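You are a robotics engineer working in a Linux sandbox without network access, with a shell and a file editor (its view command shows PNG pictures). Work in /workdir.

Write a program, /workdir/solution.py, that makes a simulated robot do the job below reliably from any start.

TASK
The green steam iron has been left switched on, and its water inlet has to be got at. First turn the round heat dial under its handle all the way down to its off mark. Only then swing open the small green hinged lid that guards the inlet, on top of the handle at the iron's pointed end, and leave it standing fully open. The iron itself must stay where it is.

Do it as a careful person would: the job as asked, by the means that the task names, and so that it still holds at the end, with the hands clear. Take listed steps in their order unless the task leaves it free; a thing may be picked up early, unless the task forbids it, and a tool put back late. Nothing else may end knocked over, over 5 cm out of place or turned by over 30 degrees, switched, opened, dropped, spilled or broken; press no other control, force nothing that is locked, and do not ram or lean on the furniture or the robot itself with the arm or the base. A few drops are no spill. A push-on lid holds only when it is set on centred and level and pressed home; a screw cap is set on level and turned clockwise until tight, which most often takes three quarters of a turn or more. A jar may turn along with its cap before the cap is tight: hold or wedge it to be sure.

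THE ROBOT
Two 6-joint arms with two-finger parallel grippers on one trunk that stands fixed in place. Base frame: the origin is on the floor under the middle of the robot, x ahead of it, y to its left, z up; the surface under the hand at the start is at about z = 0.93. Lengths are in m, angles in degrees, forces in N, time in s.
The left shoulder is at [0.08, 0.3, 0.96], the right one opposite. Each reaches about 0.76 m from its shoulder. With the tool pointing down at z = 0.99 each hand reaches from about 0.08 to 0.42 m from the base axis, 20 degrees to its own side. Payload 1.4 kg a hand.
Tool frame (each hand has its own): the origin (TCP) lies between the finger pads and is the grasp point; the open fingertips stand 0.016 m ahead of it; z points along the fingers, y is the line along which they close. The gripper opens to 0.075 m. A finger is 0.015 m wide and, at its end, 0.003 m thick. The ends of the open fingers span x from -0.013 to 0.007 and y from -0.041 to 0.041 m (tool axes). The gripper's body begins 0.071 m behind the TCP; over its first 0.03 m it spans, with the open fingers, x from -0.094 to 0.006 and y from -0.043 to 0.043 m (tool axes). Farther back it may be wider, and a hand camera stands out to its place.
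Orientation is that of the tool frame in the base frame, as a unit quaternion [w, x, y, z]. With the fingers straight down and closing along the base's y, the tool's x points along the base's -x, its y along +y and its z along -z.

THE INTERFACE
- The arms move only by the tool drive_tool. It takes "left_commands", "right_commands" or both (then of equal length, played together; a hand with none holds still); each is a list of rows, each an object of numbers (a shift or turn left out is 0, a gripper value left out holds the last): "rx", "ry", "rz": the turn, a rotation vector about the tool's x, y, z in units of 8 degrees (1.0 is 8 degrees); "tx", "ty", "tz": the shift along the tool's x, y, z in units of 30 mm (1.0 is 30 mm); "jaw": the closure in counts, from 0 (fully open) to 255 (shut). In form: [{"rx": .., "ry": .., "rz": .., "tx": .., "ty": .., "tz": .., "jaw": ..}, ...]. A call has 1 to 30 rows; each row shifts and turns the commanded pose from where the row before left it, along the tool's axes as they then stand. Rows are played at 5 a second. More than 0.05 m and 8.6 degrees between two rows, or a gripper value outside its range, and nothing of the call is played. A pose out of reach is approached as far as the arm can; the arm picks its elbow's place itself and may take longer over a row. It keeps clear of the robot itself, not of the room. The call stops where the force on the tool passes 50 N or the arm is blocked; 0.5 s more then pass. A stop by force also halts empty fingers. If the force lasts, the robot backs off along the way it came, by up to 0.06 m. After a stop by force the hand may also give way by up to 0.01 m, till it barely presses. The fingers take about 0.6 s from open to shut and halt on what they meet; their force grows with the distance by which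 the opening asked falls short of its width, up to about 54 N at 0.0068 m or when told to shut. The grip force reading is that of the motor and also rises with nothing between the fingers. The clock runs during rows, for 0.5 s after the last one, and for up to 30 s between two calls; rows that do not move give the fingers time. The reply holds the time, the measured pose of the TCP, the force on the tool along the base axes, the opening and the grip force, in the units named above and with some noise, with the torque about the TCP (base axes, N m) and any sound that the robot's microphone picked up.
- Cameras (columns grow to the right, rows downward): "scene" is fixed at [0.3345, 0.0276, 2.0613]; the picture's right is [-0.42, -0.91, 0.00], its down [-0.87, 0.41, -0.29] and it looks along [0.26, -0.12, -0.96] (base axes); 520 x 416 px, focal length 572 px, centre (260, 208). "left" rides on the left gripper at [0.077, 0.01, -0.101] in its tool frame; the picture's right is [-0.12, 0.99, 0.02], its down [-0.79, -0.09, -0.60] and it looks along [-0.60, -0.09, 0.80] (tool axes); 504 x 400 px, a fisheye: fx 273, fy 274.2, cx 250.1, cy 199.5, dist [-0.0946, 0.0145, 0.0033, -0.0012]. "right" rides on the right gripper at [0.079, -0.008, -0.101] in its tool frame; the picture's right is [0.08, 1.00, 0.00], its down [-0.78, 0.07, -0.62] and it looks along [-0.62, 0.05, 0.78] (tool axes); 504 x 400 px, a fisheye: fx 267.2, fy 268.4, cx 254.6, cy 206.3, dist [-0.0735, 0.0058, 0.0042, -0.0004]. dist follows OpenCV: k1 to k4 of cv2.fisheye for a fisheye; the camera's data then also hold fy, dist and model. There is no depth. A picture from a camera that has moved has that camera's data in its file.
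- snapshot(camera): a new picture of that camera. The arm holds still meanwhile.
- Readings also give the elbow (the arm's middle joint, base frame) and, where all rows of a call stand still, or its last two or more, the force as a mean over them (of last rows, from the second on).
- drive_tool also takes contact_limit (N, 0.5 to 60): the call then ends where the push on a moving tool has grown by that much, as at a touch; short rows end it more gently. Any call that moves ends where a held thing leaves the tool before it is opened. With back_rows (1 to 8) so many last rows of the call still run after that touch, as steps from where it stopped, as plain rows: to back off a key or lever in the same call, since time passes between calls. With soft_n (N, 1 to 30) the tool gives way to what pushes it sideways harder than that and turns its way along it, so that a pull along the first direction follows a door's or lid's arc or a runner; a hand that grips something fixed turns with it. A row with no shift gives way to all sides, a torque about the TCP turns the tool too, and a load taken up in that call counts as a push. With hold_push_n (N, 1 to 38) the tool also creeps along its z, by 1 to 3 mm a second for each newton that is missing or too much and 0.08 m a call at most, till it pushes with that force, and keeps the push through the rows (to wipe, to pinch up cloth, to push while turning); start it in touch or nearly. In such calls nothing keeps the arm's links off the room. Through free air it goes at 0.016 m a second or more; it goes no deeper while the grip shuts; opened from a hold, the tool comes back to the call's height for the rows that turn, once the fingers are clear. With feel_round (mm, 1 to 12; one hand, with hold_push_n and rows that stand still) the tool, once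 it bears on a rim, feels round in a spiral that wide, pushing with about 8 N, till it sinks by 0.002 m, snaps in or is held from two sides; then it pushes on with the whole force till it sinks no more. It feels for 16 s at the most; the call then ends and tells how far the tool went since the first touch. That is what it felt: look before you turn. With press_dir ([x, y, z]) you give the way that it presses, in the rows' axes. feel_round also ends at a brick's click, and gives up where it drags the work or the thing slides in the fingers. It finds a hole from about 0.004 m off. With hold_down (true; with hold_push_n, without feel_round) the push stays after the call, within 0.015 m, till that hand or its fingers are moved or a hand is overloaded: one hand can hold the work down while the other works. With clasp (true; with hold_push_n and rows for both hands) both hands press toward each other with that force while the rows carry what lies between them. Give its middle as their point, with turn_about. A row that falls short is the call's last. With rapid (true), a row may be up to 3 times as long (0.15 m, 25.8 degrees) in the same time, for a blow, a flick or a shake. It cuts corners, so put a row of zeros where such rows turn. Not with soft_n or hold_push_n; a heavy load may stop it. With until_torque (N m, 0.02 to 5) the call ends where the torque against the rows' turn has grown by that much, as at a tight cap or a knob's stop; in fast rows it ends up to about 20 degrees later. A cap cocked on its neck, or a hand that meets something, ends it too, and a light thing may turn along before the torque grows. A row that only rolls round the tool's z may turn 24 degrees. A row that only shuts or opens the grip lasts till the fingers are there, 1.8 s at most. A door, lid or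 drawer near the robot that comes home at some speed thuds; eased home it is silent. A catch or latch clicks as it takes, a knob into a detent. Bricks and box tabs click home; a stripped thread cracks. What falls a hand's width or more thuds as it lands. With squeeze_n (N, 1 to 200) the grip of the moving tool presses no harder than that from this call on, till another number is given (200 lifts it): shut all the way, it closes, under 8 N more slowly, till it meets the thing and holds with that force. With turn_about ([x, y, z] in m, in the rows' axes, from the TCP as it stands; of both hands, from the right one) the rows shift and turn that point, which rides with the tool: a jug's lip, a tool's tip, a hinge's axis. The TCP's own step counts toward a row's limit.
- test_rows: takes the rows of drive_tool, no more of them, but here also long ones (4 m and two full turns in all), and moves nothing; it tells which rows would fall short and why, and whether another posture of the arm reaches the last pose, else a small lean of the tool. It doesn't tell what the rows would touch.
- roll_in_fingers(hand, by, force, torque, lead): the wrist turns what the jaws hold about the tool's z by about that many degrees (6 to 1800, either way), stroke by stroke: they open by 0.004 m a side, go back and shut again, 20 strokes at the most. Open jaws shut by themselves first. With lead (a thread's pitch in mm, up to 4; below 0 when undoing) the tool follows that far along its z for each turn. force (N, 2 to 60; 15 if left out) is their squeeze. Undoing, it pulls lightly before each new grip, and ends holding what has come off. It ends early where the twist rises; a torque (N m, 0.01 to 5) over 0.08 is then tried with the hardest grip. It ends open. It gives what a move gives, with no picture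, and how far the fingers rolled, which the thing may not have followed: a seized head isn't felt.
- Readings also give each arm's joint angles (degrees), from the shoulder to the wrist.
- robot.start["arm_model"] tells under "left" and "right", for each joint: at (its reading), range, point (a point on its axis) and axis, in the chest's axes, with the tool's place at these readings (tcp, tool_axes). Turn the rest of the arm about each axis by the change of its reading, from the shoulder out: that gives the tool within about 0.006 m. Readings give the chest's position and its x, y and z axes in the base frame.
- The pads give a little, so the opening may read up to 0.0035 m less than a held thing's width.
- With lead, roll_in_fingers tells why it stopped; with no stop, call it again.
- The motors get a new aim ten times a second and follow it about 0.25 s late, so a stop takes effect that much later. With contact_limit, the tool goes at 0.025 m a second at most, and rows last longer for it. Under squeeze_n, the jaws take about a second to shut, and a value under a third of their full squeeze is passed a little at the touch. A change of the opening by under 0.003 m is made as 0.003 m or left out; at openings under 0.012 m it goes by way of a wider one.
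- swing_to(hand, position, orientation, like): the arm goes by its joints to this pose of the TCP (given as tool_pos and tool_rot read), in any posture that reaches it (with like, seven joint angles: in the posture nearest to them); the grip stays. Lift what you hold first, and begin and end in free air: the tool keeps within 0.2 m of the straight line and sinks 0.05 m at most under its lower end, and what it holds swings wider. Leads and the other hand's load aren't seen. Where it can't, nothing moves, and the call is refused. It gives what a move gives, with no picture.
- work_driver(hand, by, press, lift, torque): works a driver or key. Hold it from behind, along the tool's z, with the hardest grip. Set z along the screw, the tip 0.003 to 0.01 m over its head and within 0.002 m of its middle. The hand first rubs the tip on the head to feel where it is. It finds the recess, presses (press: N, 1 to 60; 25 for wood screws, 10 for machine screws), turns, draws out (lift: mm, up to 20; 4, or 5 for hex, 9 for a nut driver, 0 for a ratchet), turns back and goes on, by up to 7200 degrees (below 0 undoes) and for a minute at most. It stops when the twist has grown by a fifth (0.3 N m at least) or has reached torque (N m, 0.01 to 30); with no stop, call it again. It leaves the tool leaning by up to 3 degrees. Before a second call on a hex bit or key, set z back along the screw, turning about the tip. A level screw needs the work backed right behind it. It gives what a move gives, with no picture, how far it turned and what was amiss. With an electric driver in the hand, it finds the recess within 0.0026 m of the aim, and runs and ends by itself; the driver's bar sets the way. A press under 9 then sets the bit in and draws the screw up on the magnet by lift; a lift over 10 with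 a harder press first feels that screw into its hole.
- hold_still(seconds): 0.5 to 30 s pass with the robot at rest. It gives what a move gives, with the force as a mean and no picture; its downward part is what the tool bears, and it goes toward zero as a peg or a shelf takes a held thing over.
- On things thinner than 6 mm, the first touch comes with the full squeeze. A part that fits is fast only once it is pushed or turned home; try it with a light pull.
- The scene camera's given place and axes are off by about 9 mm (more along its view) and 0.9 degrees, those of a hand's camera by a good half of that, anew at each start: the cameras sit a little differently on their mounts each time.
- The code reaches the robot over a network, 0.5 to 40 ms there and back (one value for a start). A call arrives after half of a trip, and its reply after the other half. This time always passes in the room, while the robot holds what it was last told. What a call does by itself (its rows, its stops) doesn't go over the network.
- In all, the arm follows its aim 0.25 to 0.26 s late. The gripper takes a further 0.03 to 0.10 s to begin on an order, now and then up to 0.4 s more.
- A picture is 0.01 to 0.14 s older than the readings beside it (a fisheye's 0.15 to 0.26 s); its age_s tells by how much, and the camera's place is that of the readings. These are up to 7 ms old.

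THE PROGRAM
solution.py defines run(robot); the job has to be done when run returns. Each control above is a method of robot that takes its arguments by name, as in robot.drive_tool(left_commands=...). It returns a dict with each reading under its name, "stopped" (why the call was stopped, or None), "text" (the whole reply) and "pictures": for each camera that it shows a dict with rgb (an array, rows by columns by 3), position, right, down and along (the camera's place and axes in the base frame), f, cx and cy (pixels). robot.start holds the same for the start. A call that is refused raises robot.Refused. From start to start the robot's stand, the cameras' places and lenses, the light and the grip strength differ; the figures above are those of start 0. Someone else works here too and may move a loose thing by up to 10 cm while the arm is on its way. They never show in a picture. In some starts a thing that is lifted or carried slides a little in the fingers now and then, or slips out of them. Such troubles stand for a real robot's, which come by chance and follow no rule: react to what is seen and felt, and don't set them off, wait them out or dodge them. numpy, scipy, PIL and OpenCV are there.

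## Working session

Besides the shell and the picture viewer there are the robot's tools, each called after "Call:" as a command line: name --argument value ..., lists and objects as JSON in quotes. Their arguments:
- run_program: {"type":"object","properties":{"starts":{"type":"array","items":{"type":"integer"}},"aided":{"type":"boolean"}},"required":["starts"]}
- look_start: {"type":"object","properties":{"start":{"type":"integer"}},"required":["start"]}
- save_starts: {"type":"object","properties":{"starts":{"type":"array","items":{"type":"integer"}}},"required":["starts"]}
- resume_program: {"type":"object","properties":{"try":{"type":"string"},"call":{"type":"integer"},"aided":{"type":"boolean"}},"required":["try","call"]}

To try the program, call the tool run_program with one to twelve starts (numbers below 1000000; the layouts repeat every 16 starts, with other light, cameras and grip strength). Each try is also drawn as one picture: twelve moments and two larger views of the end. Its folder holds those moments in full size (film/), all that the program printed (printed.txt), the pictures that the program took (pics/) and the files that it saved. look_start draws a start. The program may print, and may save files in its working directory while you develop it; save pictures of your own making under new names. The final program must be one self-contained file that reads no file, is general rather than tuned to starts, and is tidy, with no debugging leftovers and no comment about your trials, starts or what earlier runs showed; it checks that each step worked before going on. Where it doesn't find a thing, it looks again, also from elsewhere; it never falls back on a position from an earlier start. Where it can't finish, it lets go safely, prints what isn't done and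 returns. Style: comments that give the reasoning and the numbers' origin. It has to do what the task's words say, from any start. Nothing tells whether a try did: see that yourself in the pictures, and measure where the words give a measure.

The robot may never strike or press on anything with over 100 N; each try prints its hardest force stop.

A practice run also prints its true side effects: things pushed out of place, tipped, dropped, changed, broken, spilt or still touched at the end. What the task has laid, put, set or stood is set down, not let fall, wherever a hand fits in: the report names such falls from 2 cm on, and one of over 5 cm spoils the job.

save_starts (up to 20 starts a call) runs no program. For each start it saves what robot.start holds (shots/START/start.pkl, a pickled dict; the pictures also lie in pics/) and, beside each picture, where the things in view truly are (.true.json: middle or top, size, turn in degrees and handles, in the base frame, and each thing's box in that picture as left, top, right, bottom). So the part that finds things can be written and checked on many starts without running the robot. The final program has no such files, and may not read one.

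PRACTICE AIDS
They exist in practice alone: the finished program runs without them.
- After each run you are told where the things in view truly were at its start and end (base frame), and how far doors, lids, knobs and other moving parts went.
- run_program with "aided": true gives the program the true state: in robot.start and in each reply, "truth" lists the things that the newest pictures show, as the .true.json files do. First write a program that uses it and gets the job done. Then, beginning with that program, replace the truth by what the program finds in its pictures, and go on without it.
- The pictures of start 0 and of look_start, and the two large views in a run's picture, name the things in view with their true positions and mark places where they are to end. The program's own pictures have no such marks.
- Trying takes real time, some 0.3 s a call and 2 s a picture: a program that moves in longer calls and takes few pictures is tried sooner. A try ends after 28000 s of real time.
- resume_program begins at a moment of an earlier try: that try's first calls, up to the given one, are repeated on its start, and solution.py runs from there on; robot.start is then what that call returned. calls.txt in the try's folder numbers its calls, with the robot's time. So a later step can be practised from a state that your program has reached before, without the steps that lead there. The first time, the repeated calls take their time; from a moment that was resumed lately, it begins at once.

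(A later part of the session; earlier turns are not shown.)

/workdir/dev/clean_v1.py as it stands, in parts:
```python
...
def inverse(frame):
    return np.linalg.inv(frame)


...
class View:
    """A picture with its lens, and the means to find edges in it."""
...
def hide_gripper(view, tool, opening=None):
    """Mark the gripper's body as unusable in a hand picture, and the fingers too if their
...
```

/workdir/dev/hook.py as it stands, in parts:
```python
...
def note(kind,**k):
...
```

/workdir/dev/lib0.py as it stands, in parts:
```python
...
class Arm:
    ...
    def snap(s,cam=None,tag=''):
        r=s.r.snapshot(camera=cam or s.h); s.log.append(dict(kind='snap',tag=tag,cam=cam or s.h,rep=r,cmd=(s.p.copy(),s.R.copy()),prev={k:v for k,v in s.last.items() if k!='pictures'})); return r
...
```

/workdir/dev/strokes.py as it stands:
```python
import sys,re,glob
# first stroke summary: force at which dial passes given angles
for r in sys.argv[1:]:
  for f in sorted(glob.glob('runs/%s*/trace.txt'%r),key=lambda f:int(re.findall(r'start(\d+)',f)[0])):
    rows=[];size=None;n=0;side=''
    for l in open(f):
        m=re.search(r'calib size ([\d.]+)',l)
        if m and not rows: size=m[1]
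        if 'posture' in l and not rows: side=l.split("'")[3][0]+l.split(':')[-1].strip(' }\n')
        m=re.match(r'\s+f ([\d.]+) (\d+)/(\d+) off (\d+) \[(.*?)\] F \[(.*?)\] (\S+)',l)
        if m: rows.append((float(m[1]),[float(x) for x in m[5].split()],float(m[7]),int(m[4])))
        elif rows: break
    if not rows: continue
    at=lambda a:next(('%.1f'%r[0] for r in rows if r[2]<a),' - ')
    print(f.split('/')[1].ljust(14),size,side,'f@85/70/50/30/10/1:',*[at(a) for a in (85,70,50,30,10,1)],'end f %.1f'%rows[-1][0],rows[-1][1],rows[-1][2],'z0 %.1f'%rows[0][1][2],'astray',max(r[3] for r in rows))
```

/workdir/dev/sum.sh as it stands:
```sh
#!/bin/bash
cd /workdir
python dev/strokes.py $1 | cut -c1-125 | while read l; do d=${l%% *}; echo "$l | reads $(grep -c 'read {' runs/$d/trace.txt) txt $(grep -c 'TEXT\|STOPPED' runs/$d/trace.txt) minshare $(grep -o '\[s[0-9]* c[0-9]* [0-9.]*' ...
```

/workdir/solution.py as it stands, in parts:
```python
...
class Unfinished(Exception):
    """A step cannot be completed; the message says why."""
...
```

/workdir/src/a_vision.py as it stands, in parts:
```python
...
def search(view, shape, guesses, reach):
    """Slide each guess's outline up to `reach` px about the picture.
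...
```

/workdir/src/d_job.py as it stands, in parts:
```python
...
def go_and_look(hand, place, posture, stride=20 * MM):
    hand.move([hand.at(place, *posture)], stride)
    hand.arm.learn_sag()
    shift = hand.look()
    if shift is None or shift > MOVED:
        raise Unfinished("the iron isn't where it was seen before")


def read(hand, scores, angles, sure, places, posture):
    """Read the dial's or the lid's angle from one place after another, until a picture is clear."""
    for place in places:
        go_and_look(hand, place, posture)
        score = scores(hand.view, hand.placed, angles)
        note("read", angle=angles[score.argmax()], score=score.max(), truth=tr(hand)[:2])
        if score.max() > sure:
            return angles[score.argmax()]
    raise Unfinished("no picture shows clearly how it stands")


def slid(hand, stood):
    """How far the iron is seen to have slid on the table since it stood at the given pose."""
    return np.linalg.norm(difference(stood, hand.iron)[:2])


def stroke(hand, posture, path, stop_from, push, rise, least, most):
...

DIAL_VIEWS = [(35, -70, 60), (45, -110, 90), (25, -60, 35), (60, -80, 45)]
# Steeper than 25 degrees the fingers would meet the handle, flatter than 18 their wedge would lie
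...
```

```bash
cd /workdir && sed -n '10,90p' runs/031_start1013/trace.txt | cut -c1-170
```

```text
    f 0.0 0/60 off 2 [  2.9 -26.4   7.5] F [ 3.6 -7.3  9. ] 90.0 14.9 [0.7, 0.062, 0.891] slid [-1.7  0.4  1.1] 0.69
    f 1.0 0/60 off 2 [  2.8 -26.4   7.4] F [ 3.5 -5.1 10.5] 89.7 14.9 [0.7, 0.062, 0.891] slid [-2.6  0.1  1.5] 0.67
    f 2.0 0/60 off 1 [  2.7 -26.4   7.6] F [ 2.6 -1.6  9.8] 89.5 14.9 [0.7, 0.062, 0.891] slid [-3.2 -0.1  1.5] 0.70
    f 3.0 0/60 off 1 [  2.3 -26.3   7.5] F [ 4.4 -3.1 11.4] 88.8 14.9 [0.7, 0.062, 0.891] slid [-3.5 -0.4  1.3] 0.68
    f 4.0 0/60 off 1 [  1.9 -26.4   7.6] F [ 4.6 -0.9 12.5] 88.2 14.9 [0.7, 0.062, 0.891] slid [-3.6 -0.5  1.3] 0.72
    f 5.0 0/60 off 1 [  1.7 -26.5   7.6] F [ 6.5 -3.  12.4] 87.8 14.9 [0.7, 0.062, 0.891] slid [-4.3 -0.6  1.2] 0.72
    f 6.0 12/60 off 6 [-13.1 -30.3   7.5] F [ 4.   2.1 12.8] 55.5 14.9 [0.7, 0.062, 0.891] slid [-3.6 -0.3  1.9] 0.71
    f 3.0 20/60 off 8 [-22.5 -27.1   7.7] F [ 3.5 -6.  10.7] 33.9 14.9 [0.7, 0.062, 0.891] slid [0.2 1.1 0.4] 0.73
    f 1.5 26/60 off 8 [-27.7 -21.1   7.7] F [ 2.  -8.2  9. ] 18.2 14.9 [0.7, 0.062, 0.891] slid [-0.5  0.8  0.5] 0.72
    f 1.0 31/60 off 8 [-30.6 -16.    7.7] F [ 0.9 -7.3  7.7] 5.2 14.9 [0.7, 0.062, 0.891] slid [-0.6  1.1  0.9] 0.73
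    f 0.8 33/60 off 7 [-31.1 -13.3   7.6] F [ 2.  -9.4  8.7] -0.0 14.9 [0.7, 0.062, 0.891] slid [-0.7  1.2  1.1] 0.74
    f 1.2 34/60 off 6 [-30.6 -11.4   7.6] F [ 1.2 -9.9 10.1] -0.0 14.9 [0.7, 0.062, 0.891] slid [-0.9  1.3  1.3] 0.74
    f 2.0 35/60 off 5 [-30.4 -10.2   7.6] F [ 0.9 -8.1 10.5] -0.0 14.9 [0.7, 0.062, 0.891] slid [-0.7  1.1  1.1] 0.73
    f 2.8 36/60 off 5 [-30.2  -9.    7.6] F [ 0.1 -5.7 11.1] -0.0 14.9 [0.7, 0.062, 0.891] slid [-0.9  1.   1. ] 0.73
    f 3.5 37/60 off 4 [-30.1  -8.    7.6] F [ 1.1 -8.6 11.6] -0.0 14.8 [0.7, 0.062, 0.891] slid [-0.9  1.   0.5] 0.73
    f 4.2 38/60 off 4 [-29.9  -6.4   7.7] F [-0.4 -6.6 13.2] -0.0 14.8 [0.7, 0.062, 0.891] slid [-1.2  0.8  0.4] 0.75
    f 5.0 40/60 off 3 [-29.7  -4.6   7.6] F [ 2.  -9.4 13.1] -0.0 14.8 [0.7, 0.062, 0.891] slid [-1.   1.   0.4] 0.71
    f 5.5 41/60 off 3 [-29.6  -3.1   7.6] F [  0.9 -10.2  13.6] -0.0 14.8 [0.7, 0.062, 0.891] slid [-1.   0.8  0.4] 0.72
    f 6.2 42/60 off 2 [-29.1  -1.7   7.6] F [  0.8 -10.5  13.9] -0.0 14.8 [0.7, 0.062, 0.891] slid [-1.2  1.   0.4] 0.73
    f 7.0 44/60 off 2 [-28.8   0.    7.6] F [-0.4 -9.6 14.9] -0.0 14.8 [0.7, 0.062, 0.891] slid [-1.2  1.2  0.5] 0.72
    f 7.5 45/60 off 1 [-28.3   1.6   7.6] F [ -1.2 -11.4  15.2] -0.0 14.8 [0.7, 0.062, 0.891] slid [-1.   1.   0.6] 0.72
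    f 8.2 47/60 off 1 [-27.7   2.9   7.5] F [-3.  -8.7 16.3] -0.0 14.8 [0.7, 0.062, 0.891] slid [-1.3  1.4  0.7] 0.75
  [s29 c70 0.69] [ 32.9 -68.9  57. ] step [ 2.4 -0.5 -0.3] 0.1
  read {'angle': np.int64(2), 'score': 0.287, 'truth': [0.1, 14.8]}
  posture {'side': 'right', 'posture': (70, 15, 90)}
  [s30 c72 0.71] [118.5 -63.2  60.3] step [ 0.1 -2.5 -1.5] -0.1
  read {'angle': np.int64(15), 'score': 0.557, 'truth': [0.1, 14.8]}
  [s31 c75 0.66] [147.5  -4.5  35. ] step [0.3 0.1 0.4] 0.2
    [143.2  -2.1  30. ] F [ 0.7 -2.3  1. ] 0.1 14.8 [0.7, 0.062, 0.891]
    f 0.0 0/45 off 3 [133.2  -2.9  31.4] F [ 1.1  0.2 -1.9] 0.1 15.6 [0.7, 0.062, 0.891] slid [-1.5 -0.5  1.5] 0.65
    f 0.5 1/45 off 2 [131.4  -1.9  33.9] F [ 0.3  0.5 -2.1] 0.1 19.3 [0.7, 0.062, 0.891] slid [-0.7 -0.1  1.3] 0.66
    f 0.9 5/45 off 2 [131.9  -1.9  39.6] F [ 0.5  0.8 -2.6] 0.1 29.1 [0.7, 0.062, 0.891] slid [-1.5 -0.8  1. ] 0.58
    f 0.9 10/45 off 2 [130.5  -1.1  46.2] F [ 0.2  0.1 -1.6] 0.1 41.1 [0.7, 0.062, 0.891] slid [-1.5 -0.8  1. ] 0.54
    f 0.8 12/45 off 2 [129.1  -1.5  48.7] F [ 0.3  0.1 -3.4] 0.1 46.4 [0.7, 0.062, 0.891] slid [-0.8 -0.6  1.3] 0.60
    f 1.0 15/45 off 2 [128.5  -1.4  51.5] F [ 0.7 -0.6 -3.1] 0.1 51.1 [0.7, 0.062, 0.891] slid [-0.8 -0.6  1.3] 0.55
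    f 1.1 24/45 off 2 [124.4  -1.7  59.4] F [ 0.   0.2 -2.5] 0.1 66.9 [0.7, 0.062, 0.891] slid [0.2 0.1 0.8] 0.55
    f 0.6 24/45 off 2 [123.7  -3.   59.7] F [ 0.9  0.1 -3. ] 0.1 67.7 [0.7, 0.062, 0.891] slid [-0.1  0.1  1.3] 0.57
    f 1.1 28/45 off 3 [121.6  -3.3  62.4] F [ 0.1  0.8 -3.3] 0.1 74.3 [0.7, 0.062, 0.891] slid [0.3 0.6 1.2] 0.56
    f 1.1 33/45 off 5 [117.6  -3.2  65.7] F [ 1.1 -0.5 -2.3] 0.1 85.0 [0.7, 0.062, 0.891] slid [0.1 0.4 1.4] 0.60
    f 0.9 33/45 off 5 [117.5  -4.   65.9] F [ 1.5 -1.  -2.2] 0.1 85.0 [0.7, 0.062, 0.891] slid [0.  0.7 1.7] 0.60
    f 1.4 33/45 off 5 [117.5  -4.   65.9] F [ 1.8 -2.8 -1.8] 0.1 85.0 [0.7, 0.062, 0.891] slid [-0.   0.5  0.9] 0.58
  [s44 c105 0.65] [121.1 -62.9  51.7] step [-0.4 -0.2 -0. ] -0.6
  read {'angle': np.int64(85), 'score': 0.544, 'truth': [0.1, 85.0]}
```

```bash
cd /workdir && python3 - <<'E'
import glob,re,numpy as np
D=[];L=[]
for f in sorted(glob.glob('runs/0[23]*/trace.txt')):
    t=open(f).read().split('\n'); 
    for l in t:
        m=re.search(r"read \{'angle': np.int64\((-?\d+)\), 'score': ([\d.]+), 'truth': \[(.*)\]",l)
        if m:
            a,s=int(m[1]),float(m[2]); tr=[float(x) for x in m[3].split(',') if x.strip() and '[' not in x][:2] if m[3] and '[' not in m[3] else []
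            (D if s<0.305 else L).append((s,a,tr,f.split('/')[1]))
print(len(D),len(L))
for x in sorted(D)[:8]: print(x)
for x in sorted(L)[:22]: print(x)
print(np.percentile([x[0] for x in L],[5,25,50,75]))
E
```

```text
74 51
(0.116, 230, [90.0, 15.0], '028_start105')
(0.136, 112, [0.2, 14.8], '023_start101')
(0.153, 97, [90.0, 15.0], '023_start105')
(0.157, 90, [90.0, 15.0], '028_start105')
(0.186, 91, [90.0, 15.0], '023_start105')
(0.198, 239, [0.0, 14.8], '023_start4')
(0.2, 92, [90.0, 15.0], '023_start100')
(0.235, 87, [90.0, 15.0], '023_start100')
(0.433, 15, [0.0, 14.8], '029_start103')
(0.466, 16, [0.0, 14.8], '028_start103')
(0.514, 15, [0.0, 14.8], '029_start121')
(0.52, 85, [0.0, 85.0], '029_start103')
(0.528, 86, [0.0, 85.0], '029_start121')
(0.541, 85, [0.0, 85.0], '028_start103')
(0.544, 85, [0.1, 85.0], '031_start1013')
(0.557, 15, [0.1, 14.8], '031_start1013')
(0.581, 15, [0.0, 14.6], '029_start115')
(0.589, 15, [0.0, 14.8], '023_start100')
(0.602, 15, [0.0, 14.8], '023_start26')
(0.612, 15, [0.0, 14.8], '023_start4')
(0.617, 15, [0.0, 14.8], '029_start113')
(0.636, 85, [0.0, 85.0], '029_start113')
(0.638, 15, [0.0, 14.8], '029_start121')
(0.643, 15, [0.2, 14.8], '023_start101')
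(0.662, 15, [0.0, 14.8], '028_start104')
(0.662, 86, [0.0, 85.0], '023_start26')
(0.673, 15, [0.0, 14.7], '029_start107')
(0.674, 15, [0.0, 14.9], '029_start111')
(0.675, 85, [0.0, 85.0], '023_start4')
(0.685, 15, [0.0, 14.8], '023_start12')
[0.517  0.6265 0.693  0.7535]
```

```bash
cd /workdir && cat dev/load.py; cat > dev/t_reads.py <<'E'
import sys,glob,re,pickle,numpy as np
sys.path.insert(0,'dev')
exec(open('dev/clean_v1.py').read())
out=[]
for f in sorted(glob.glob('runs/0[23]*/trace.txt')):
    d=f[:-10]
    t=open(f).read()
    ms=re.findall(r"\[s(\d+) c(\d+) [\d.]+\] (\[[^\]]*\])[^\n]*\n  read \{'angle': np.int64\((-?\d+)\), 'score': ([\d.]+), 'truth': \[([^\n]*)\]\}",t)
    if not ms: continue
    log=pickle.load(open(d+'/log.pkl','rb'))['log']
    for s,c,tip,a,sc,tr in ms:
        i=[k for k,e in enumerate(log) if e[0]=='sight' and e[1]==int(s)][0]
        info=log[i][2]; snap=[e for e in log[:i] if e[0]=='snapshot'][-1]
        v=View(snap[2]['pictures'][info['side']]); hide_gripper(v,inverse(info['mount']),0.0)
        tip=[float(x) for x in tip[1:-1].split()]
        lid=tip[0]>90
        ang=np.arange(-4,95) if lid else np.arange(-12,282)
        score=(lid_scores if lid else dial_scores)(v,info['placed'],ang)
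        try: tr=[float(x) for x in tr.split(',')][int(lid)]
        except Exception: tr=np.nan
        out.append((d[5:],int(s),lid,tip,ang,score,tr))
pickle.dump(out,open('/tmp/reads.pkl','wb'))
for lid in (0,1):
    R=[]
    for d,s,l,tip,ang,score,tr in out:
        if l!=lid: continue
        b=ang[score.argmax()]; riv=score[abs(ang-b)>(10 if lid else 15)].max()
        R.append((round(score.max()-riv,2),round(score.max(),2),round(riv,2),int(b),tr,d,s))
    for r in sorted(R)[:14]: print(*r)
    print(np.percentile([r[0] for r in R],[10,50,90]), 'err',np.nanpercentile([r[3]-r[4] for r in R],[2,10,50,90,98]))
E
python3 dev/t_reads.py
```

```text
import pickle,sys,glob,json,time,numpy as np
exec(''.join(open(f).read() for f in sorted(glob.glob('/workdir/src/*.py'))))
np.set_printoptions(suppress=True,precision=2,linewidth=200)
def note(*a,**k): pass
def survey7():
    D=pickle.load(open('/workdir/runs/004_start7/log.pkl','rb'))
    S=[l for l in D['log'] if l['kind']=='snap' and l['cam']!='scene'][3:]
    _,P=pickle.load(open('/workdir/dev/shape.pkl','rb')); out=[]
    for l,(R,t) in zip(S,P):
        T=np.eye(4); T[:3,:3]=R; T[:3,3]=t; v=View(l['rep']['pictures']['right']); v.rgb=l['rep']['pictures']['right']['rgb']; out.append((v,T))
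    return out
def bgr(v): return (cv2.cvtColor(v.lab,cv2.COLOR_Lab2BGR).clip(0,1)**0.75*255).astype(np.uint8)
def zoom(v,T,centre,half_mm,n=500):
    c=apply(T,np.array(centre)*MM); p=v.pixels(c); h=half_mm*MM/np.linalg.norm(c)*v.focal[0]; k=n/2/h
    up=unit(v.pixels(apply(T,(np.array(centre)+[0,1,3])*MM))-p); A=np.array([[-up[1],up[0]],[-up[0],-up[1]]])*k
    M=np.c_[A,n/2-A@p]
    return cv2.warpAffine(bgr(v),M,(n,n),flags=cv2.INTER_CUBIC),lambda px:np.int32(np.round(px@A.T+M[:,2]))
def tile(ims,nc,name='m0.png'):
    ims=list(ims)
    while len(ims)%nc: ims.append(ims[0]*0)
    cv2.imwrite(name,np.vstack([np.hstack(ims[i:i+nc]) for i in range(0,len(ims),nc)]))
def truths(s):
    T={}
    for f in glob.glob('/workdir/shots/%d/pics/*.true.json'%s):
        J=json.load(open(f))
        for t in (J if isinstance(J,list) else J['things']): T[t['name']]=t
    return T
def true_iron(T):
    d=np.array(T['iron heat dial']['pivot']); l=np.array(T['iron filler lid']['pivot']); a=T['iron filler lid']['axis']
    return pose(d,(0,0,np.arctan2(a[0],-a[1]))),np.linalg.norm(l-d)/0.1033
def sights(r):
    L=pickle.load(open('/workdir/runs/%s/log.pkl'%r,'rb')); width=0
    for a,k,o in L['log']:
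        if a=='snapshot': pic=o
        if a=='sight':
            v=View(pic['pictures'][o['side']]); hide_gripper(v,inverse(o['mount']),0)
            T={t['name']:t for t in pic.get('truth') or []}
            yield k,v,o,[T[n]['now'] if n in T else np.nan for n in ('iron heat dial','iron filler lid')]
0.0 0.29 0.28 2 0.1 031_start1013 29
0.02 0.12 0.1 230 90.0 028_start105 19
0.02 0.14 0.12 112 0.2 023_start101 23
0.03 0.15 0.12 97 90.0 023_start105 9
0.03 0.16 0.12 90 90.0 028_start105 20
0.03 0.2 0.17 92 90.0 023_start100 5
0.03 0.29 0.27 0 0.2 023_start101 24
0.04 0.2 0.16 239 0.0 023_start4 27
0.05 0.19 0.14 91 90.0 023_start105 10
0.05 0.24 0.19 -3 0.0 023_start100 27
0.05 0.24 0.19 -2 0.0 023_start4 28
0.05 0.27 0.22 -1 0.0 028_start105 38
0.09 0.24 0.14 87 90.0 023_start100 6
0.1 0.26 0.16 91 90.0 023_start4 5
[0.043 0.13  0.14 ] err [-3.00000e+00 -1.17000e+00 -1.00000e-01  1.00000e+00  1.27028e+02]
0.13 0.53 0.4 86 85.0 029_start121 51
0.14 0.52 0.38 85 85.0 029_start103 39
0.16 0.54 0.38 85 85.0 028_start103 40
0.2 0.43 0.23 15 14.8 029_start103 24
0.23 0.47 0.23 16 14.8 028_start103 25
0.23 0.54 0.31 85 85.0 031_start1013 44
0.23 0.68 0.44 85 85.0 023_start4 43
0.24 0.64 0.4 85 85.0 029_start113 41
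0.29 0.58 0.29 15 14.6 029_start115 46
0.29 0.76 0.46 85 85.0 029_start115 62
0.3 0.51 0.22 15 14.8 029_start121 38
0.3 0.61 0.31 15 14.8 023_start4 29
0.3 0.64 0.34 15 14.8 029_start121 32
0.31 0.59 0.28 15 14.8 023_start100 28
[0.23 0.37 0.45] err [0.  0.  0.2 1.  2. ]
```

```bash
cd /workdir && python3 - <<'E'
import cv2,numpy as np
ims=[cv2.imread('runs/030_start1013/pics/%03d_right.png'%k) for k in (19,76,79,146)]
ims=[cv2.rotate(i,cv2.ROTATE_90_CLOCKWISE) for i in ims]
cv2.imwrite('m0.png',np.hstack(ims))
import pickle
R=pickle.load(open('/tmp/reads.pkl','rb'))
prev=None
for d,s,l,tip,ang,score,tr in R:
    if prev and prev[0]==d and prev[1]==s-1 and prev[2]==l: tot=tot+score; n+=1
    else: tot=score; n=1
    prev=(d,s,l)
    b=ang[tot.argmax()]; far=abs(ang-b)>15; m=tot.max()-tot[far].max()
    if n>1 or m<(0.2 if l else 0.11): print(d,s,'lid' if l else 'dial',n,b,tr,'margin %.2f'%m,'rival',ang[far][tot[far].argmax()],tip)
E
```

```text
023_start100 5 dial 1 92 90.0 margin 0.03 rival 210 [33.5, -70.5, 58.3]
023_start100 6 dial 2 90 90.0 margin 0.11 rival 210 [44.2, -108.8, 90.0]
023_start100 27 dial 1 -3 0.0 margin 0.05 rival 241 [35.1, -67.5, 58.0]
023_start101 23 dial 1 112 0.2 margin 0.02 rival -10 [33.7, -68.3, 53.9]
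023_start101 24 dial 2 111 0.2 margin 0.01 rival 1 [47.6, -108.5, 86.6]
023_start105 9 dial 1 97 90.0 margin 0.03 rival 228 [33.9, -70.1, 63.2]
023_start105 10 dial 2 93 90.0 margin 0.13 rival 26 [43.6, -108.6, 85.3]
023_start105 11 dial 3 88 90.0 margin 0.32 rival 208 [24.7, -62.6, 38.8]
023_start4 5 dial 1 91 90.0 margin 0.10 rival 210 [32.2, -68.6, 64.2]
023_start4 27 dial 1 239 0.0 margin 0.04 rival 1 [33.1, -66.8, 57.5]
023_start4 28 dial 2 -1 0.0 margin 0.01 rival 239 [45.0, -109.2, 87.3]
028_start103 26 lid 2 15 14.8 margin 0.64 rival 31 [121.4, -95.1, 78.5]
028_start103 40 lid 1 85 85.0 margin 0.16 rival 16 [120.8, -63.7, 57.2]
028_start105 19 dial 1 230 90.0 margin 0.02 rival 97 [32.9, -69.5, 64.0]
028_start105 20 dial 2 89 90.0 margin 0.11 rival 24 [45.2, -108.5, 86.1]
028_start105 21 dial 3 88 90.0 margin 0.27 rival 24 [25.4, -63.3, 38.5]
028_start105 38 dial 1 -1 0.0 margin 0.05 rival 70 [34.8, -68.0, 56.8]
029_start103 25 lid 2 15 14.8 margin 0.58 rival 31 [121.9, -93.5, 76.7]
029_start103 39 lid 1 85 85.0 margin 0.14 rival 13 [120.4, -64.5, 57.0]
029_start121 31 dial 1 0 0.0 margin 0.10 rival 121 [34.6, -69.2, 58.2]
029_start121 51 lid 1 86 85.0 margin 0.13 rival 13 [118.6, -64.5, 51.0]
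031_start1013 29 dial 1 2 0.1 margin 0.00 rival 119 [32.9, -68.9, 57.0]
```

View /workdir/m0.png

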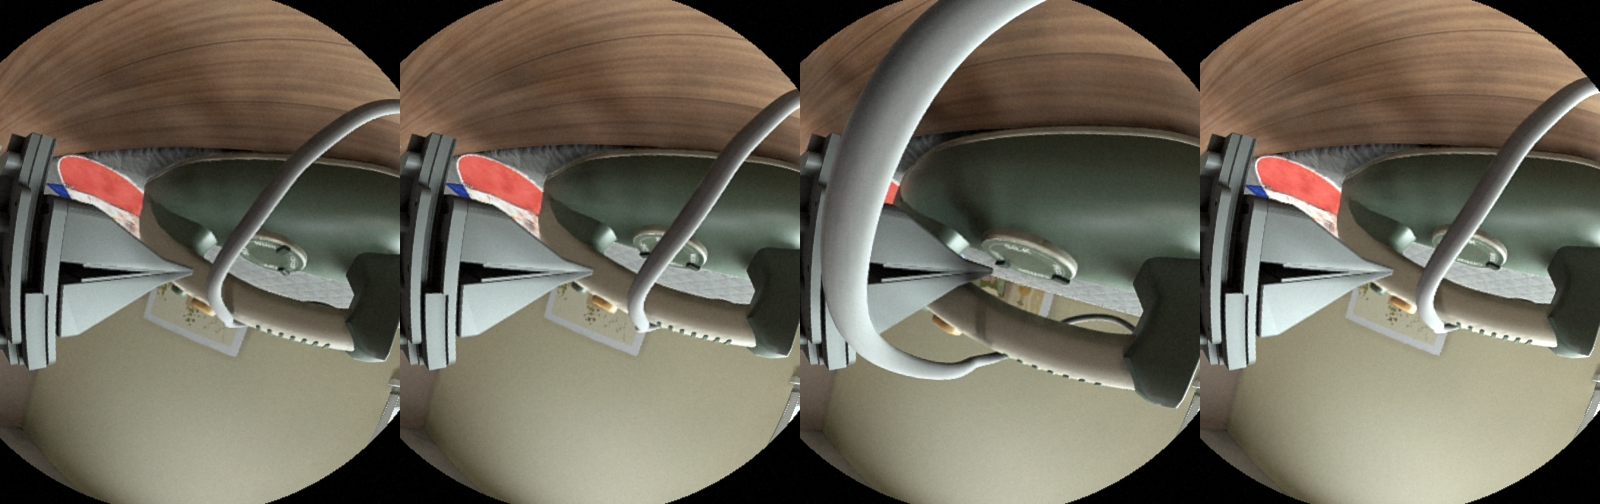

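```bash
cd /workdir && python3 - <<'E'
p='src/d_job.py'; s=open(p).read()
a=s.index('def read('); b=s.index('def slid(')
s=s[:a]+'''def read(hand, scores, angles, sure, places, posture):
    """Read the dial's or the lid's angle from one place after another, until one angle has scored
    `sure` and leads clearly. The cord may hide or mimic a part, but not alike from all places."""
    total = 0
    for place in places:
        go_and_look(hand, place, posture)
        total = total + scores(hand.view, hand.placed, angles)
        best = angles[total.argmax()]
        note("read", angle=best, score=total.max(), truth=tr(hand)[:2])
        note("lead", by=total.max() - total[abs(angles - best) > 15].max())
        if total.max() > max(sure, total[abs(angles - best) > 15].max() + sure / 3):
            return best
    raise Unfinished("the pictures don't show clearly how it stands")


'''+s[b:]
s=s.replace("DIAL_VIEWS = [(35, -70, 60), (45, -110, 90), (25, -60, 35), (60, -80, 45)]","DIAL_VIEWS = [(35, -70, 60), (25, -60, 35), (60, -80, 45), (45, -110, 90), (30, -50, 28)]")
open(p,'w').write(s)
E
cat src/*.py dev/hook.py > solution.py
```

```text
(no output)
```

Call:
run_program --starts '[101,4,105,1028,1029,1033,1044,1045,1049,1061]' --aided true

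```text
start 101: the program ran to its end; ended at 154 s after 129 calls; force stops 0; side effects: none; picture: runs/032_start101/film.png
truly, at the start (base frame, m): iron heat dial middle [0.7, 0.062, 0.893], turned to 90.0 degrees (shut 0.0, open 270.0); iron filler lid middle [0.707, -0.036, 0.934], turned to 15.0 degrees (shut 0.0, open 85.0); measuring jug middle [0.53, -0.356, 0.903], turned 21.0 degrees; steam iron middle [0.701, 0.046, 0.893], turned -86.0 degrees; mobile phone middle [0.46, 0.695, 0.838], turned -82.0 degrees; iron steam button middle [0.703, 0.027, 0.95], slid to -0.0 (shut 0.0, open 0.004); iron cord middle [0.821, 0.306, 0.868]; iron spray button middle [0.705, 0.0, 0.945], slid to -0.0 (shut 0.0, open 0.004)
truly, at the end (base frame, m): iron heat dial middle [0.701, 0.062, 0.893], turned to 0.1 degrees (shut 0.0, open 270.0); iron filler lid middle [0.707, -0.029, 0.954], turned to 85.0 degrees (shut 0.0, open 85.0); measuring jug middle [0.53, -0.356, 0.903], turned 21.0 degrees; steam iron middle [0.701, 0.046, 0.893], turned -86.0 degrees; mobile phone middle [0.46, 0.695, 0.838], turned -82.0 degrees; iron steam button middle [0.703, 0.027, 0.95], slid to -0.0 (shut 0.0, open 0.004); iron cord middle [0.817, 0.309, 0.87]; iron spray button middle [0.705, 0.0, 0.945], slid to -0.0 (shut 0.0, open 0.004)
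truly, parts that move: iron heat dial turns from 0 (shut) to 270 (open) degrees: 90 at the start, -0 to 90 on the way, 0.1 at the end; iron filler lid turns from 0 (shut) to 85 (open) degrees: 15 at the start, 14.7 to 85 on the way, 85 at the end; iron steam button slides from 0 (shut) to 4 (open) mm: -0 at the start, -0 to -0 on the way, -0 at the end; iron spray button slides from 0 (shut) to 4 (open) mm: -0 at the start, -0 to -0 on the way, -0 at the end
The dial is off and the lid stands fully open.

start 4: the program ran to its end; ended at 127 s after 108 calls; force stops 0; side effects: none; picture: runs/032_start4/film.png
truly, at the start (base frame, m): iron heat dial middle [0.652, 0.044, 0.879], turned to 90.0 degrees (shut 0.0, open 270.0); iron filler lid middle [0.656, -0.053, 0.92], turned to 15.0 degrees (shut 0.0, open 85.0); measuring jug middle [0.497, -0.381, 0.89], turned 75.0 degrees; mobile phone middle [0.418, 0.604, 0.825], turned -59.0 degrees; steam iron middle [0.653, 0.028, 0.88], turned -88.0 degrees; iron cord middle [0.778, 0.29, 0.856]; iron steam button middle [0.653, 0.009, 0.936], slid to -0.0 (shut 0.0, open 0.004); iron spray button middle [0.654, -0.017, 0.931], slid to -0.0 (shut 0.0, open 0.004); lining piece middle [0.797, 0.43, 0.822], its own corners [[0.645, 0.53, 0.822], [0.672, 0.308, 0.822], [0.94, 0.339, 0.824], [0.915, 0.555, 0.822]], 96% lying open
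truly, at the end (base frame, m): iron heat dial middle [0.653, 0.044, 0.879], turned to 0.0 degrees (shut 0.0, open 270.0); iron filler lid middle [0.656, -0.046, 0.94], turned to 85.0 degrees (shut 0.0, open 85.0); measuring jug middle [0.497, -0.381, 0.89], turned 75.0 degrees; mobile phone middle [0.418, 0.604, 0.825], turned -59.0 degrees; steam iron middle [0.653, 0.028, 0.88], turned -88.0 degrees; iron cord middle [0.78, 0.292, 0.856]; iron steam button middle [0.654, 0.009, 0.936], slid to -0.0 (shut 0.0, open 0.004); iron spray button middle [0.655, -0.017, 0.931], slid to -0.0 (shut 0.0, open 0.004); lining piece middle [0.797, 0.43, 0.822], its own corners [[0.645, 0.529, 0.822], [0.672, 0.309, 0.822], [0.939, 0.339, 0.824], [0.914, 0.555, 0.822]], 96% lying open
truly, parts that move: iron heat dial turns from 0 (shut) to 270 (open) degrees: 90 at the start, -0 to 90 on the way, 0 at the end; iron filler lid turns from 0 (shut) to 85 (open) degrees: 15 at the start, 14.8 to 85 on the way, 85 at the end; iron steam button slides from 0 (shut) to 4 (open) mm: -0 at the start, -0 to -0 on the way, -0 at the end; iron spray button slides from 0 (shut) to 4 (open) mm: -0 at the start, -0 to -0 on the way, -0 at the end
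The dial is off and the lid stands fully open.

start 105: the program ran to its end; ended at 184 s after 148 calls; force stops 0; side effects: none; picture: runs/032_start105/film.png
truly, at the start (base frame, m): iron heat dial middle [0.722, 0.036, 0.886], turned to 90.0 degrees (shut 0.0, open 270.0); iron filler lid middle [0.719, -0.062, 0.926], turned to 15.0 degrees (shut 0.0, open 85.0); measuring jug middle [0.548, -0.244, 0.896], turned 61.0 degrees; mobile phone middle [0.548, 0.602, 0.832], turned -125.0 degrees; steam iron middle [0.722, 0.02, 0.886], turned -92.0 degrees; iron cord middle [0.838, 0.286, 0.865]; iron steam button middle [0.721, 0.001, 0.943], slid to -0.0 (shut 0.0, open 0.004)
truly, at the end (base frame, m): iron heat dial middle [0.723, 0.035, 0.886], turned to 0.0 degrees (shut 0.0, open 270.0); iron filler lid middle [0.72, -0.055, 0.946], turned to 85.0 degrees (shut 0.0, open 85.0); measuring jug middle [0.548, -0.244, 0.896], turned 61.0 degrees; mobile phone middle [0.548, 0.602, 0.832], turned -125.0 degrees
truly, parts that move: iron heat dial turns from 0 (shut) to 270 (open) degrees: 90 at the start, -0 to 90 on the way, 0 at the end; iron filler lid turns from 0 (shut) to 85 (open) degrees: 15 at the start, 14.7 to 85 on the way, 85 at the end; iron steam button slides from 0 (shut) to 4 (open) mm: -0 at the start, -0 to -0 on the way, -0 at the end; iron spray button slides from 0 (shut) to 4 (open) mm: -0 at the start, -0 to -0 on the way, -0 at the end
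The dial is off and the lid stands fully open.

start 1028: the program ran to its end; ended at 174 s after 140 calls; force stops 0; side effects: none; picture: runs/032_start1028/film.png
truly, at the start (base frame, m): iron heat dial middle [0.652, 0.044, 0.879], turned to 90.0 degrees (shut 0.0, open 270.0); iron filler lid middle [0.656, -0.053, 0.92], turned to 15.0 degrees (shut 0.0, open 85.0); measuring jug middle [0.497, -0.381, 0.89], turned 75.0 degrees; mobile phone middle [0.418, 0.604, 0.825], turned -59.0 degrees; steam iron middle [0.653, 0.028, 0.88], turned -88.0 degrees; iron cord middle [0.778, 0.29, 0.856]; iron steam button middle [0.653, 0.009, 0.936], slid to -0.0 (shut 0.0, open 0.004); iron spray button middle [0.654, -0.017, 0.931], slid to -0.0 (shut 0.0, open 0.004); lining piece middle [0.797, 0.43, 0.822], its own corners [[0.645, 0.53, 0.822], [0.672, 0.308, 0.822], [0.94, 0.339, 0.824], [0.915, 0.555, 0.822]], 96% lying open
truly, at the end (base frame, m): iron heat dial middle [0.653, 0.044, 0.879], turned to 0.0 degrees (shut 0.0, open 270.0); iron filler lid middle [0.656, -0.046, 0.94], turned to 85.0 degrees (shut 0.0, open 85.0); measuring jug middle [0.497, -0.381, 0.89], turned 75.0 degrees; mobile phone middle [0.418, 0.604, 0.825], turned -59.0 degrees; steam iron middle [0.653, 0.028, 0.88], turned -88.0 degrees; iron cord middle [0.78, 0.291, 0.856]; iron steam button middle [0.654, 0.009, 0.936], slid to -0.0 (shut 0.0, open 0.004); iron spray button middle [0.655, -0.017, 0.931], slid to -0.0 (shut 0.0, open 0.004); lining piece middle [0.797, 0.43, 0.822], its own corners [[0.645, 0.53, 0.822], [0.672, 0.308, 0.822], [0.94, 0.339, 0.824], [0.915, 0.555, 0.822]], 96% lying open
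truly, parts that move: iron heat dial turns from 0 (shut) to 270 (open) degrees: 90 at the start, -0 to 90 on the way, 0 at the end; iron filler lid turns from 0 (shut) to 85 (open) degrees: 15 at the start, 14.8 to 85 on the way, 85 at the end; iron steam button slides from 0 (shut) to 4 (open) mm: -0 at the start, -0 to -0 on the way, -0 at the end; iron spray button slides from 0 (shut) to 4 (open) mm: -0 at the start, -0 to -0 on the way, -0 at the end
TROUBLE {'why': "the iron isn't where it was seen before"}
The dial is off and the lid stands fully open.

start 1029: the program ran to its end; ended at 153 s after 131 calls; force stops 0; side effects: none; picture: runs/032_start1029/film.png
truly, at the start (base frame, m): iron heat dial middle [0.7, 0.062, 0.893], turned to 90.0 degrees (shut 0.0, open 270.0); iron filler lid middle [0.707, -0.036, 0.934], turned to 15.0 degrees (shut 0.0, open 85.0); measuring jug middle [0.53, -0.356, 0.903], turned 21.0 degrees; steam iron middle [0.701, 0.046, 0.893], turned -86.0 degrees; mobile phone middle [0.46, 0.695, 0.838], turned -82.0 degrees; iron steam button middle [0.703, 0.027, 0.95], slid to -0.0 (shut 0.0, open 0.004); iron cord middle [0.821, 0.306, 0.868]; iron spray button middle [0.705, 0.0, 0.945], slid to -0.0 (shut 0.0, open 0.004)
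truly, at the end (base frame, m): iron heat dial middle [0.701, 0.062, 0.893], turned to 0.3 degrees (shut 0.0, open 270.0); iron filler lid middle [0.707, -0.029, 0.954], turned to 85.0 degrees (shut 0.0, open 85.0); measuring jug middle [0.53, -0.356, 0.903], turned 21.0 degrees; steam iron middle [0.701, 0.046, 0.893], turned -86.0 degrees; mobile phone middle [0.46, 0.695, 0.838], turned -82.0 degrees; iron steam button middle [0.703, 0.027, 0.95], slid to -0.0 (shut 0.0, open 0.004); iron cord middle [0.82, 0.307, 0.869]; iron spray button middle [0.705, 0.0, 0.945], slid to -0.0 (shut 0.0, open 0.004)
truly, parts that move: iron heat dial turns from 0 (shut) to 270 (open) degrees: 90 at the start, -0 to 90 on the way, 0.3 at the end; iron filler lid turns from 0 (shut) to 85 (open) degrees: 15 at the start, 14.7 to 85 on the way, 85 at the end; iron steam button slides from 0 (shut) to 4 (open) mm: -0 at the start, -0 to -0 on the way, -0 at the end; iron spray button slides from 0 (shut) to 4 (open) mm: -0 at the start, -0 to -0 on the way, -0 at the end
The dial is off and the lid stands fully open.

start 1033: the program ran to its end; ended at 152 s after 122 calls; force stops 0; side effects: none; picture: runs/032_start1033/film.png
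truly, at the start (base frame, m): iron heat dial middle [0.722, 0.036, 0.886], turned to 90.0 degrees (shut 0.0, open 270.0); iron filler lid middle [0.719, -0.062, 0.926], turned to 15.0 degrees (shut 0.0, open 85.0); measuring jug middle [0.548, -0.244, 0.896], turned 61.0 degrees; mobile phone middle [0.548, 0.602, 0.832], turned -125.0 degrees; steam iron middle [0.722, 0.02, 0.886], turned -92.0 degrees; iron cord middle [0.838, 0.286, 0.865]; iron steam button middle [0.721, 0.001, 0.943], slid to -0.0 (shut 0.0, open 0.004)
truly, at the end (base frame, m): iron heat dial middle [0.723, 0.035, 0.886], turned to 0.0 degrees (shut 0.0, open 270.0); iron filler lid middle [0.719, -0.055, 0.946], turned to 85.0 degrees (shut 0.0, open 85.0); measuring jug middle [0.548, -0.244, 0.896], turned 61.0 degrees; mobile phone middle [0.548, 0.602, 0.832], turned -125.0 degrees
truly, parts that move: iron heat dial turns from 0 (shut) to 270 (open) degrees: 90 at the start, -0 to 90 on the way, 0 at the end; iron filler lid turns from 0 (shut) to 85 (open) degrees: 15 at the start, 14.8 to 85 on the way, 85 at the end; iron steam button slides from 0 (shut) to 4 (open) mm: -0 at the start, -0 to -0 on the way, -0 at the end; iron spray button slides from 0 (shut) to 4 (open) mm: -0 at the start, -0 to -0 on the way, -0 at the end
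The dial is off and the lid stands fully open.

start 1044: the program ran to its end; ended at 173 s after 126 calls; force stops 0; side effects: none; picture: runs/032_start1044/film.png
truly, at the start (base frame, m): iron heat dial middle [0.652, 0.044, 0.879], turned to 90.0 degrees (shut 0.0, open 270.0); iron filler lid middle [0.656, -0.053, 0.92], turned to 15.0 degrees (shut 0.0, open 85.0); measuring jug middle [0.497, -0.381, 0.89], turned 75.0 degrees; mobile phone middle [0.418, 0.604, 0.825], turned -59.0 degrees; steam iron middle [0.653, 0.028, 0.88], turned -88.0 degrees; iron cord middle [0.778, 0.29, 0.856]; iron steam button middle [0.653, 0.009, 0.936], slid to -0.0 (shut 0.0, open 0.004); iron spray button middle [0.654, -0.017, 0.931], slid to -0.0 (shut 0.0, open 0.004); lining piece middle [0.797, 0.43, 0.822], its own corners [[0.645, 0.53, 0.822], [0.672, 0.308, 0.822], [0.94, 0.339, 0.824], [0.915, 0.555, 0.822]], 96% lying open
truly, at the end (base frame, m): iron heat dial middle [0.661, 0.067, 0.879], turned to 70.8 degrees (shut 0.0, open 270.0); iron filler lid middle [0.656, -0.03, 0.919], turned to 14.6 degrees (shut 0.0, open 85.0); measuring jug middle [0.497, -0.381, 0.89], turned 75.0 degrees; mobile phone middle [0.418, 0.604, 0.825], turned -59.0 degrees; steam iron middle [0.66, 0.051, 0.88], turned -92.0 degrees; iron steam button middle [0.659, 0.032, 0.936], slid to -0.0 (shut 0.0, open 0.004); iron cord middle [0.783, 0.297, 0.856]; iron spray button middle [0.658, 0.006, 0.931], slid to -0.0 (shut 0.0, open 0.004); lining piece middle [0.797, 0.43, 0.822], its own corners [[0.645, 0.529, 0.822], [0.672, 0.309, 0.822], [0.939, 0.339, 0.824], [0.914, 0.555, 0.822]], 96% lying open
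truly, parts that move: iron heat dial turns from 0 (shut) to 270 (open) degrees: 90 at the start, 70.8 to 90 on the way, 70.8 at the end; iron filler lid turns from 0 (shut) to 85 (open) degrees: 15 at the start, 14.6 to 15 on the way, 14.6 at the end; iron steam button slides from 0 (shut) to 4 (open) mm: -0 at the start, -0 to -0 on the way, -0 at the end; iron spray button slides from 0 (shut) to 4 (open) mm: -0 at the start, -0 to -0 on the way, -0 at the end
TROUBLE {'why': 'the arm met something on its way'}
TROUBLE {'why': 'the iron slides away sooner than its part gives'}
The dial isn't off, so the lid was left alone: the iron slides away sooner than its part gives.

start 1045: the program ran to its end; ended at 117 s after 99 calls; force stops 0; side effects: none; picture: runs/032_start1045/film.png
truly, at the start (base frame, m): iron heat dial middle [0.7, 0.062, 0.893], turned to 90.0 degrees (shut 0.0, open 270.0); iron filler lid middle [0.707, -0.036, 0.934], turned to 15.0 degrees (shut 0.0, open 85.0); measuring jug middle [0.53, -0.356, 0.903], turned 21.0 degrees; steam iron middle [0.701, 0.046, 0.893], turned -86.0 degrees; mobile phone middle [0.46, 0.695, 0.838], turned -82.0 degrees; iron steam button middle [0.703, 0.027, 0.95], slid to -0.0 (shut 0.0, open 0.004); iron cord middle [0.821, 0.306, 0.868]; iron spray button middle [0.705, 0.0, 0.945], slid to -0.0 (shut 0.0, open 0.004)
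truly, at the end (base frame, m): iron heat dial middle [0.701, 0.062, 0.893], turned to 0.0 degrees (shut 0.0, open 270.0); iron filler lid middle [0.707, -0.029, 0.954], turned to 85.0 degrees (shut 0.0, open 85.0); measuring jug middle [0.53, -0.356, 0.903], turned 21.0 degrees; steam iron middle [0.701, 0.046, 0.893], turned -86.0 degrees; mobile phone middle [0.46, 0.695, 0.838], turned -82.0 degrees; iron steam button middle [0.703, 0.027, 0.95], slid to -0.0 (shut 0.0, open 0.004); iron cord middle [0.819, 0.307, 0.87]; iron spray button middle [0.705, 0.0, 0.945], slid to -0.0 (shut 0.0, open 0.004)
truly, parts that move: iron heat dial turns from 0 (shut) to 270 (open) degrees: 90 at the start, -0 to 90 on the way, 0 at the end; iron filler lid turns from 0 (shut) to 85 (open) degrees: 15 at the start, 14.8 to 85 on the way, 85 at the end; iron steam button slides from 0 (shut) to 4 (open) mm: -0 at the start, -0 to -0 on the way, -0 at the end; iron spray button slides from 0 (shut) to 4 (open) mm: -0 at the start, -0 to -0 on the way, -0 at the end
The dial is off and the lid stands fully open.

start 1049: the program ran to its end; ended at 185 s after 136 calls; force stops 0; side effects: none; picture: runs/032_start1049/film.png
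truly, at the start (base frame, m): iron heat dial middle [0.722, 0.036, 0.886], turned to 90.0 degrees (shut 0.0, open 270.0); iron filler lid middle [0.719, -0.062, 0.926], turned to 15.0 degrees (shut 0.0, open 85.0); measuring jug middle [0.548, -0.244, 0.896], turned 61.0 degrees; mobile phone middle [0.548, 0.602, 0.832], turned -125.0 degrees; steam iron middle [0.722, 0.02, 0.886], turned -92.0 degrees; iron cord middle [0.838, 0.286, 0.865]; iron steam button middle [0.721, 0.001, 0.943], slid to -0.0 (shut 0.0, open 0.004)
truly, at the end (base frame, m): iron heat dial middle [0.723, 0.035, 0.886], turned to 0.1 degrees (shut 0.0, open 270.0); iron filler lid middle [0.719, -0.055, 0.946], turned to 85.0 degrees (shut 0.0, open 85.0); measuring jug middle [0.548, -0.244, 0.896], turned 61.0 degrees; mobile phone middle [0.548, 0.602, 0.832], turned -125.0 degrees
truly, parts that move: iron heat dial turns from 0 (shut) to 270 (open) degrees: 90 at the start, -0 to 90.2 on the way, 0.1 at the end; iron filler lid turns from 0 (shut) to 85 (open) degrees: 15 at the start, 14.8 to 85 on the way, 85 at the end; iron steam button slides from 0 (shut) to 4 (open) mm: -0 at the start, -0 to -0 on the way, -0 at the end; iron spray button slides from 0 (shut) to 4 (open) mm: -0 at the start, -0 to -0 on the way, -0 at the end
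The dial is off and the lid stands fully open.

start 1061: the program ran to its end; ended at 125 s after 107 calls; force stops 0; side effects: none; picture: runs/032_start1061/film.png
truly, at the start (base frame, m): iron heat dial middle [0.7, 0.062, 0.893], turned to 90.0 degrees (shut 0.0, open 270.0); iron filler lid middle [0.707, -0.036, 0.934], turned to 15.0 degrees (shut 0.0, open 85.0); measuring jug middle [0.53, -0.356, 0.903], turned 21.0 degrees; steam iron middle [0.701, 0.046, 0.893], turned -86.0 degrees; mobile phone middle [0.46, 0.695, 0.838], turned -82.0 degrees; iron steam button middle [0.703, 0.027, 0.95], slid to -0.0 (shut 0.0, open 0.004); iron cord middle [0.821, 0.306, 0.868]; iron spray button middle [0.705, 0.0, 0.945], slid to -0.0 (shut 0.0, open 0.004)
truly, at the end (base frame, m): iron heat dial middle [0.701, 0.062, 0.893], turned to 0.2 degrees (shut 0.0, open 270.0); iron filler lid middle [0.707, -0.029, 0.954], turned to 85.0 degrees (shut 0.0, open 85.0); measuring jug middle [0.53, -0.356, 0.903], turned 21.0 degrees; steam iron middle [0.701, 0.046, 0.893], turned -86.0 degrees; mobile phone middle [0.46, 0.695, 0.838], turned -82.0 degrees; iron steam button middle [0.703, 0.027, 0.95], slid to -0.0 (shut 0.0, open 0.004); iron cord middle [0.819, 0.306, 0.87]; iron spray button middle [0.705, 0.0, 0.945], slid to -0.0 (shut 0.0, open 0.004)
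truly, parts that move: iron heat dial turns from 0 (shut) to 270 (open) degrees: 90 at the start, -0 to 90 on the way, 0.2 at the end; iron filler lid turns from 0 (shut) to 85 (open) degrees: 15 at the start, 14.8 to 85 on the way, 85 at the end; iron steam button slides from 0 (shut) to 4 (open) mm: -0 at the start, -0 to -0 on the way, -0 at the end; iron spray button slides from 0 (shut) to 4 (open) mm: -0 at the start, -0 to -0 on the way, -0 at the end
The dial is off and the lid stands fully open.
```

```bash
cd /workdir && dev/sum.sh 032; for d in runs/032*; do echo -n "${d#runs/032_} "; grep -h 'read {\|lead {' $d/trace.txt | sed "s/.*int64(\(.*\)), 'score': \([0-9.]*\).*/\1(\2/; s/.*'by': \(.*\)}/+\1)/" | tr '\n' ' '; echo; done
```

```text
032_start4     0.866 r(95, 23, 90) f 5.2 5.2 4.2 3.8 4.2 4.0 end f 5.5 [-27.7, 5.8, 7.2] -0.0 z0 7.2 astray | reads 7 txt 0 minshare 0.59
032_start101   0.883 r(95, 23, 90) f 1.8 2.0 1.2 1.0 1.0 1.0 end f 3.8 [-27.6, 5.0, 7.6] -0.0 z0 7.6 astray | reads 7 txt 0 minshare 0.68
032_start105   0.871 l(86, 23, 90) f 3.8 3.5 2.8 2.8 2.1 2.4 end f 4.6 [-27.5, 7.0, 7.0] -0.0 z0 7.6 astray | reads 7 txt 0 minshare 0.63
032_start1028  0.874 r(95, 23, 90) f 10.2 9.8 9.2 9.0 8.2 4.1 end f 5.1 [-20.2, 6.3, 8.2] -0.0 z0 8.3 astra | reads 11 txt 0 minshare 0.54
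032_start1029  0.880 r(95, 23, 90) f 2.5 1.8 1.5 1.2 1.8 1.8 end f 5.5 [-26.7, 5.6, 7.4] -0.0 z0 7.5 astray | reads 7 txt 0 minshare 0.66
032_start1033  0.882 l(86, 23, 90) f 4.0 4.0 4.2 5.5 5.8 5.8 end f 5.1 [-19.9, 4.6, 8.3] -0.0 z0 8.4 astray | reads 5 txt 0 minshare 0.64
032_start1044  0.870 r(95, 23, 90) f  -   -   -   -   -   -  end f 13.8 [-3.8, -25.5, 7.7] 87.8 z0 7.6 astr | reads 7 txt 2 minshare 0.59
032_start1045  0.887 r(95, 23, 90) f 4.0 4.8 2.4 1.9 1.9 2.1 end f 6.9 [-29.1, -8.2, 7.6] -0.0 z0 7.8 astra | reads 4 txt 0 minshare 0.69
032_start1049  0.885 l(86, 23, 90) f 3.8 3.8 3.8 3.8 1.9 1.9 end f 2.7 [-30.5, -10.4, 8.6] -0.0 z0 8.7 astr | reads 8 txt 0 minshare 0.68
032_start1061  0.881 r(95, 23, 90) f 7.8 7.5 6.5 6.0 6.5 6.5 end f 7.8 [-25.9, 6.2, 7.3] -0.0 z0 7.3 astray | reads 4 txt 0 minshare 0.63
start101 89(0.289 +0.131) 5(0.142 +0.005) 4(0.43 +0.105) 0(0.296 +0.046) 1(0.535 +0.136) 15(0.574 +0.332) 86(0.809 +0.367) 
start1028 85(0.184 +0.03) 91(0.366 +0.053) 91(0.659 +0.185) 240(0.197 +0.035) 240(0.396 +0.074) 240(0.196 +0.024) 240(0.408 +0.048) -1(0.656 +0.042) -1(0.906 +0.109) 15(0.647 +0.388) 85(0.696 +0.367) 
start1029 90(0.292 +0.181) 0(0.253 +0.047) 3(0.425 +0.087) 0(0.246 +0.042) -3(0.373 +0.085) 15(0.621 +0.422) 86(0.822 +0.47) 
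start1033 89(0.282 +0.141) 109(0.146 +0.03) 2(0.364 +0.084) 15(0.642 +0.452) 86(0.74 +0.354) 
start1044 88(0.202 +0.052) 88(0.377 +0.083) 71(0.282 +0.153) 60(0.162 +0.071) 70(0.244 +0.04) 70(0.534 +0.209) 69(0.289 +0.159) 
start1045 89(0.291 +0.125) 0(0.297 +0.109) 15(0.724 +0.425) 86(0.802 +0.438) 
start1049 90(0.285 +0.177) 4(0.229 +0.058) 3(0.521 +0.184) -8(0.167 +0.019) -2(0.425 +0.136) 13(0.61 +0.392) 17(0.562 +0.282) 86(0.708 +0.287) 
start105 90(0.291 +0.188) 4(0.171 +0.032) 3(0.467 +0.188) -7(0.147 +0.002) -3(0.438 +0.115) 15(0.679 +0.358) 87(0.797 +0.381) 
start1061 89(0.287 +0.13) 0(0.296 +0.118) 15(0.677 +0.358) 84(0.708 +0.327) 
start4 90(0.256 +0.092) 239(0.174 +0.002) 239(0.4 +0.07) -2(0.624 +0.048) -2(0.892 +0.133) 16(0.562 +0.292) 85(0.638 +0.254) 
```

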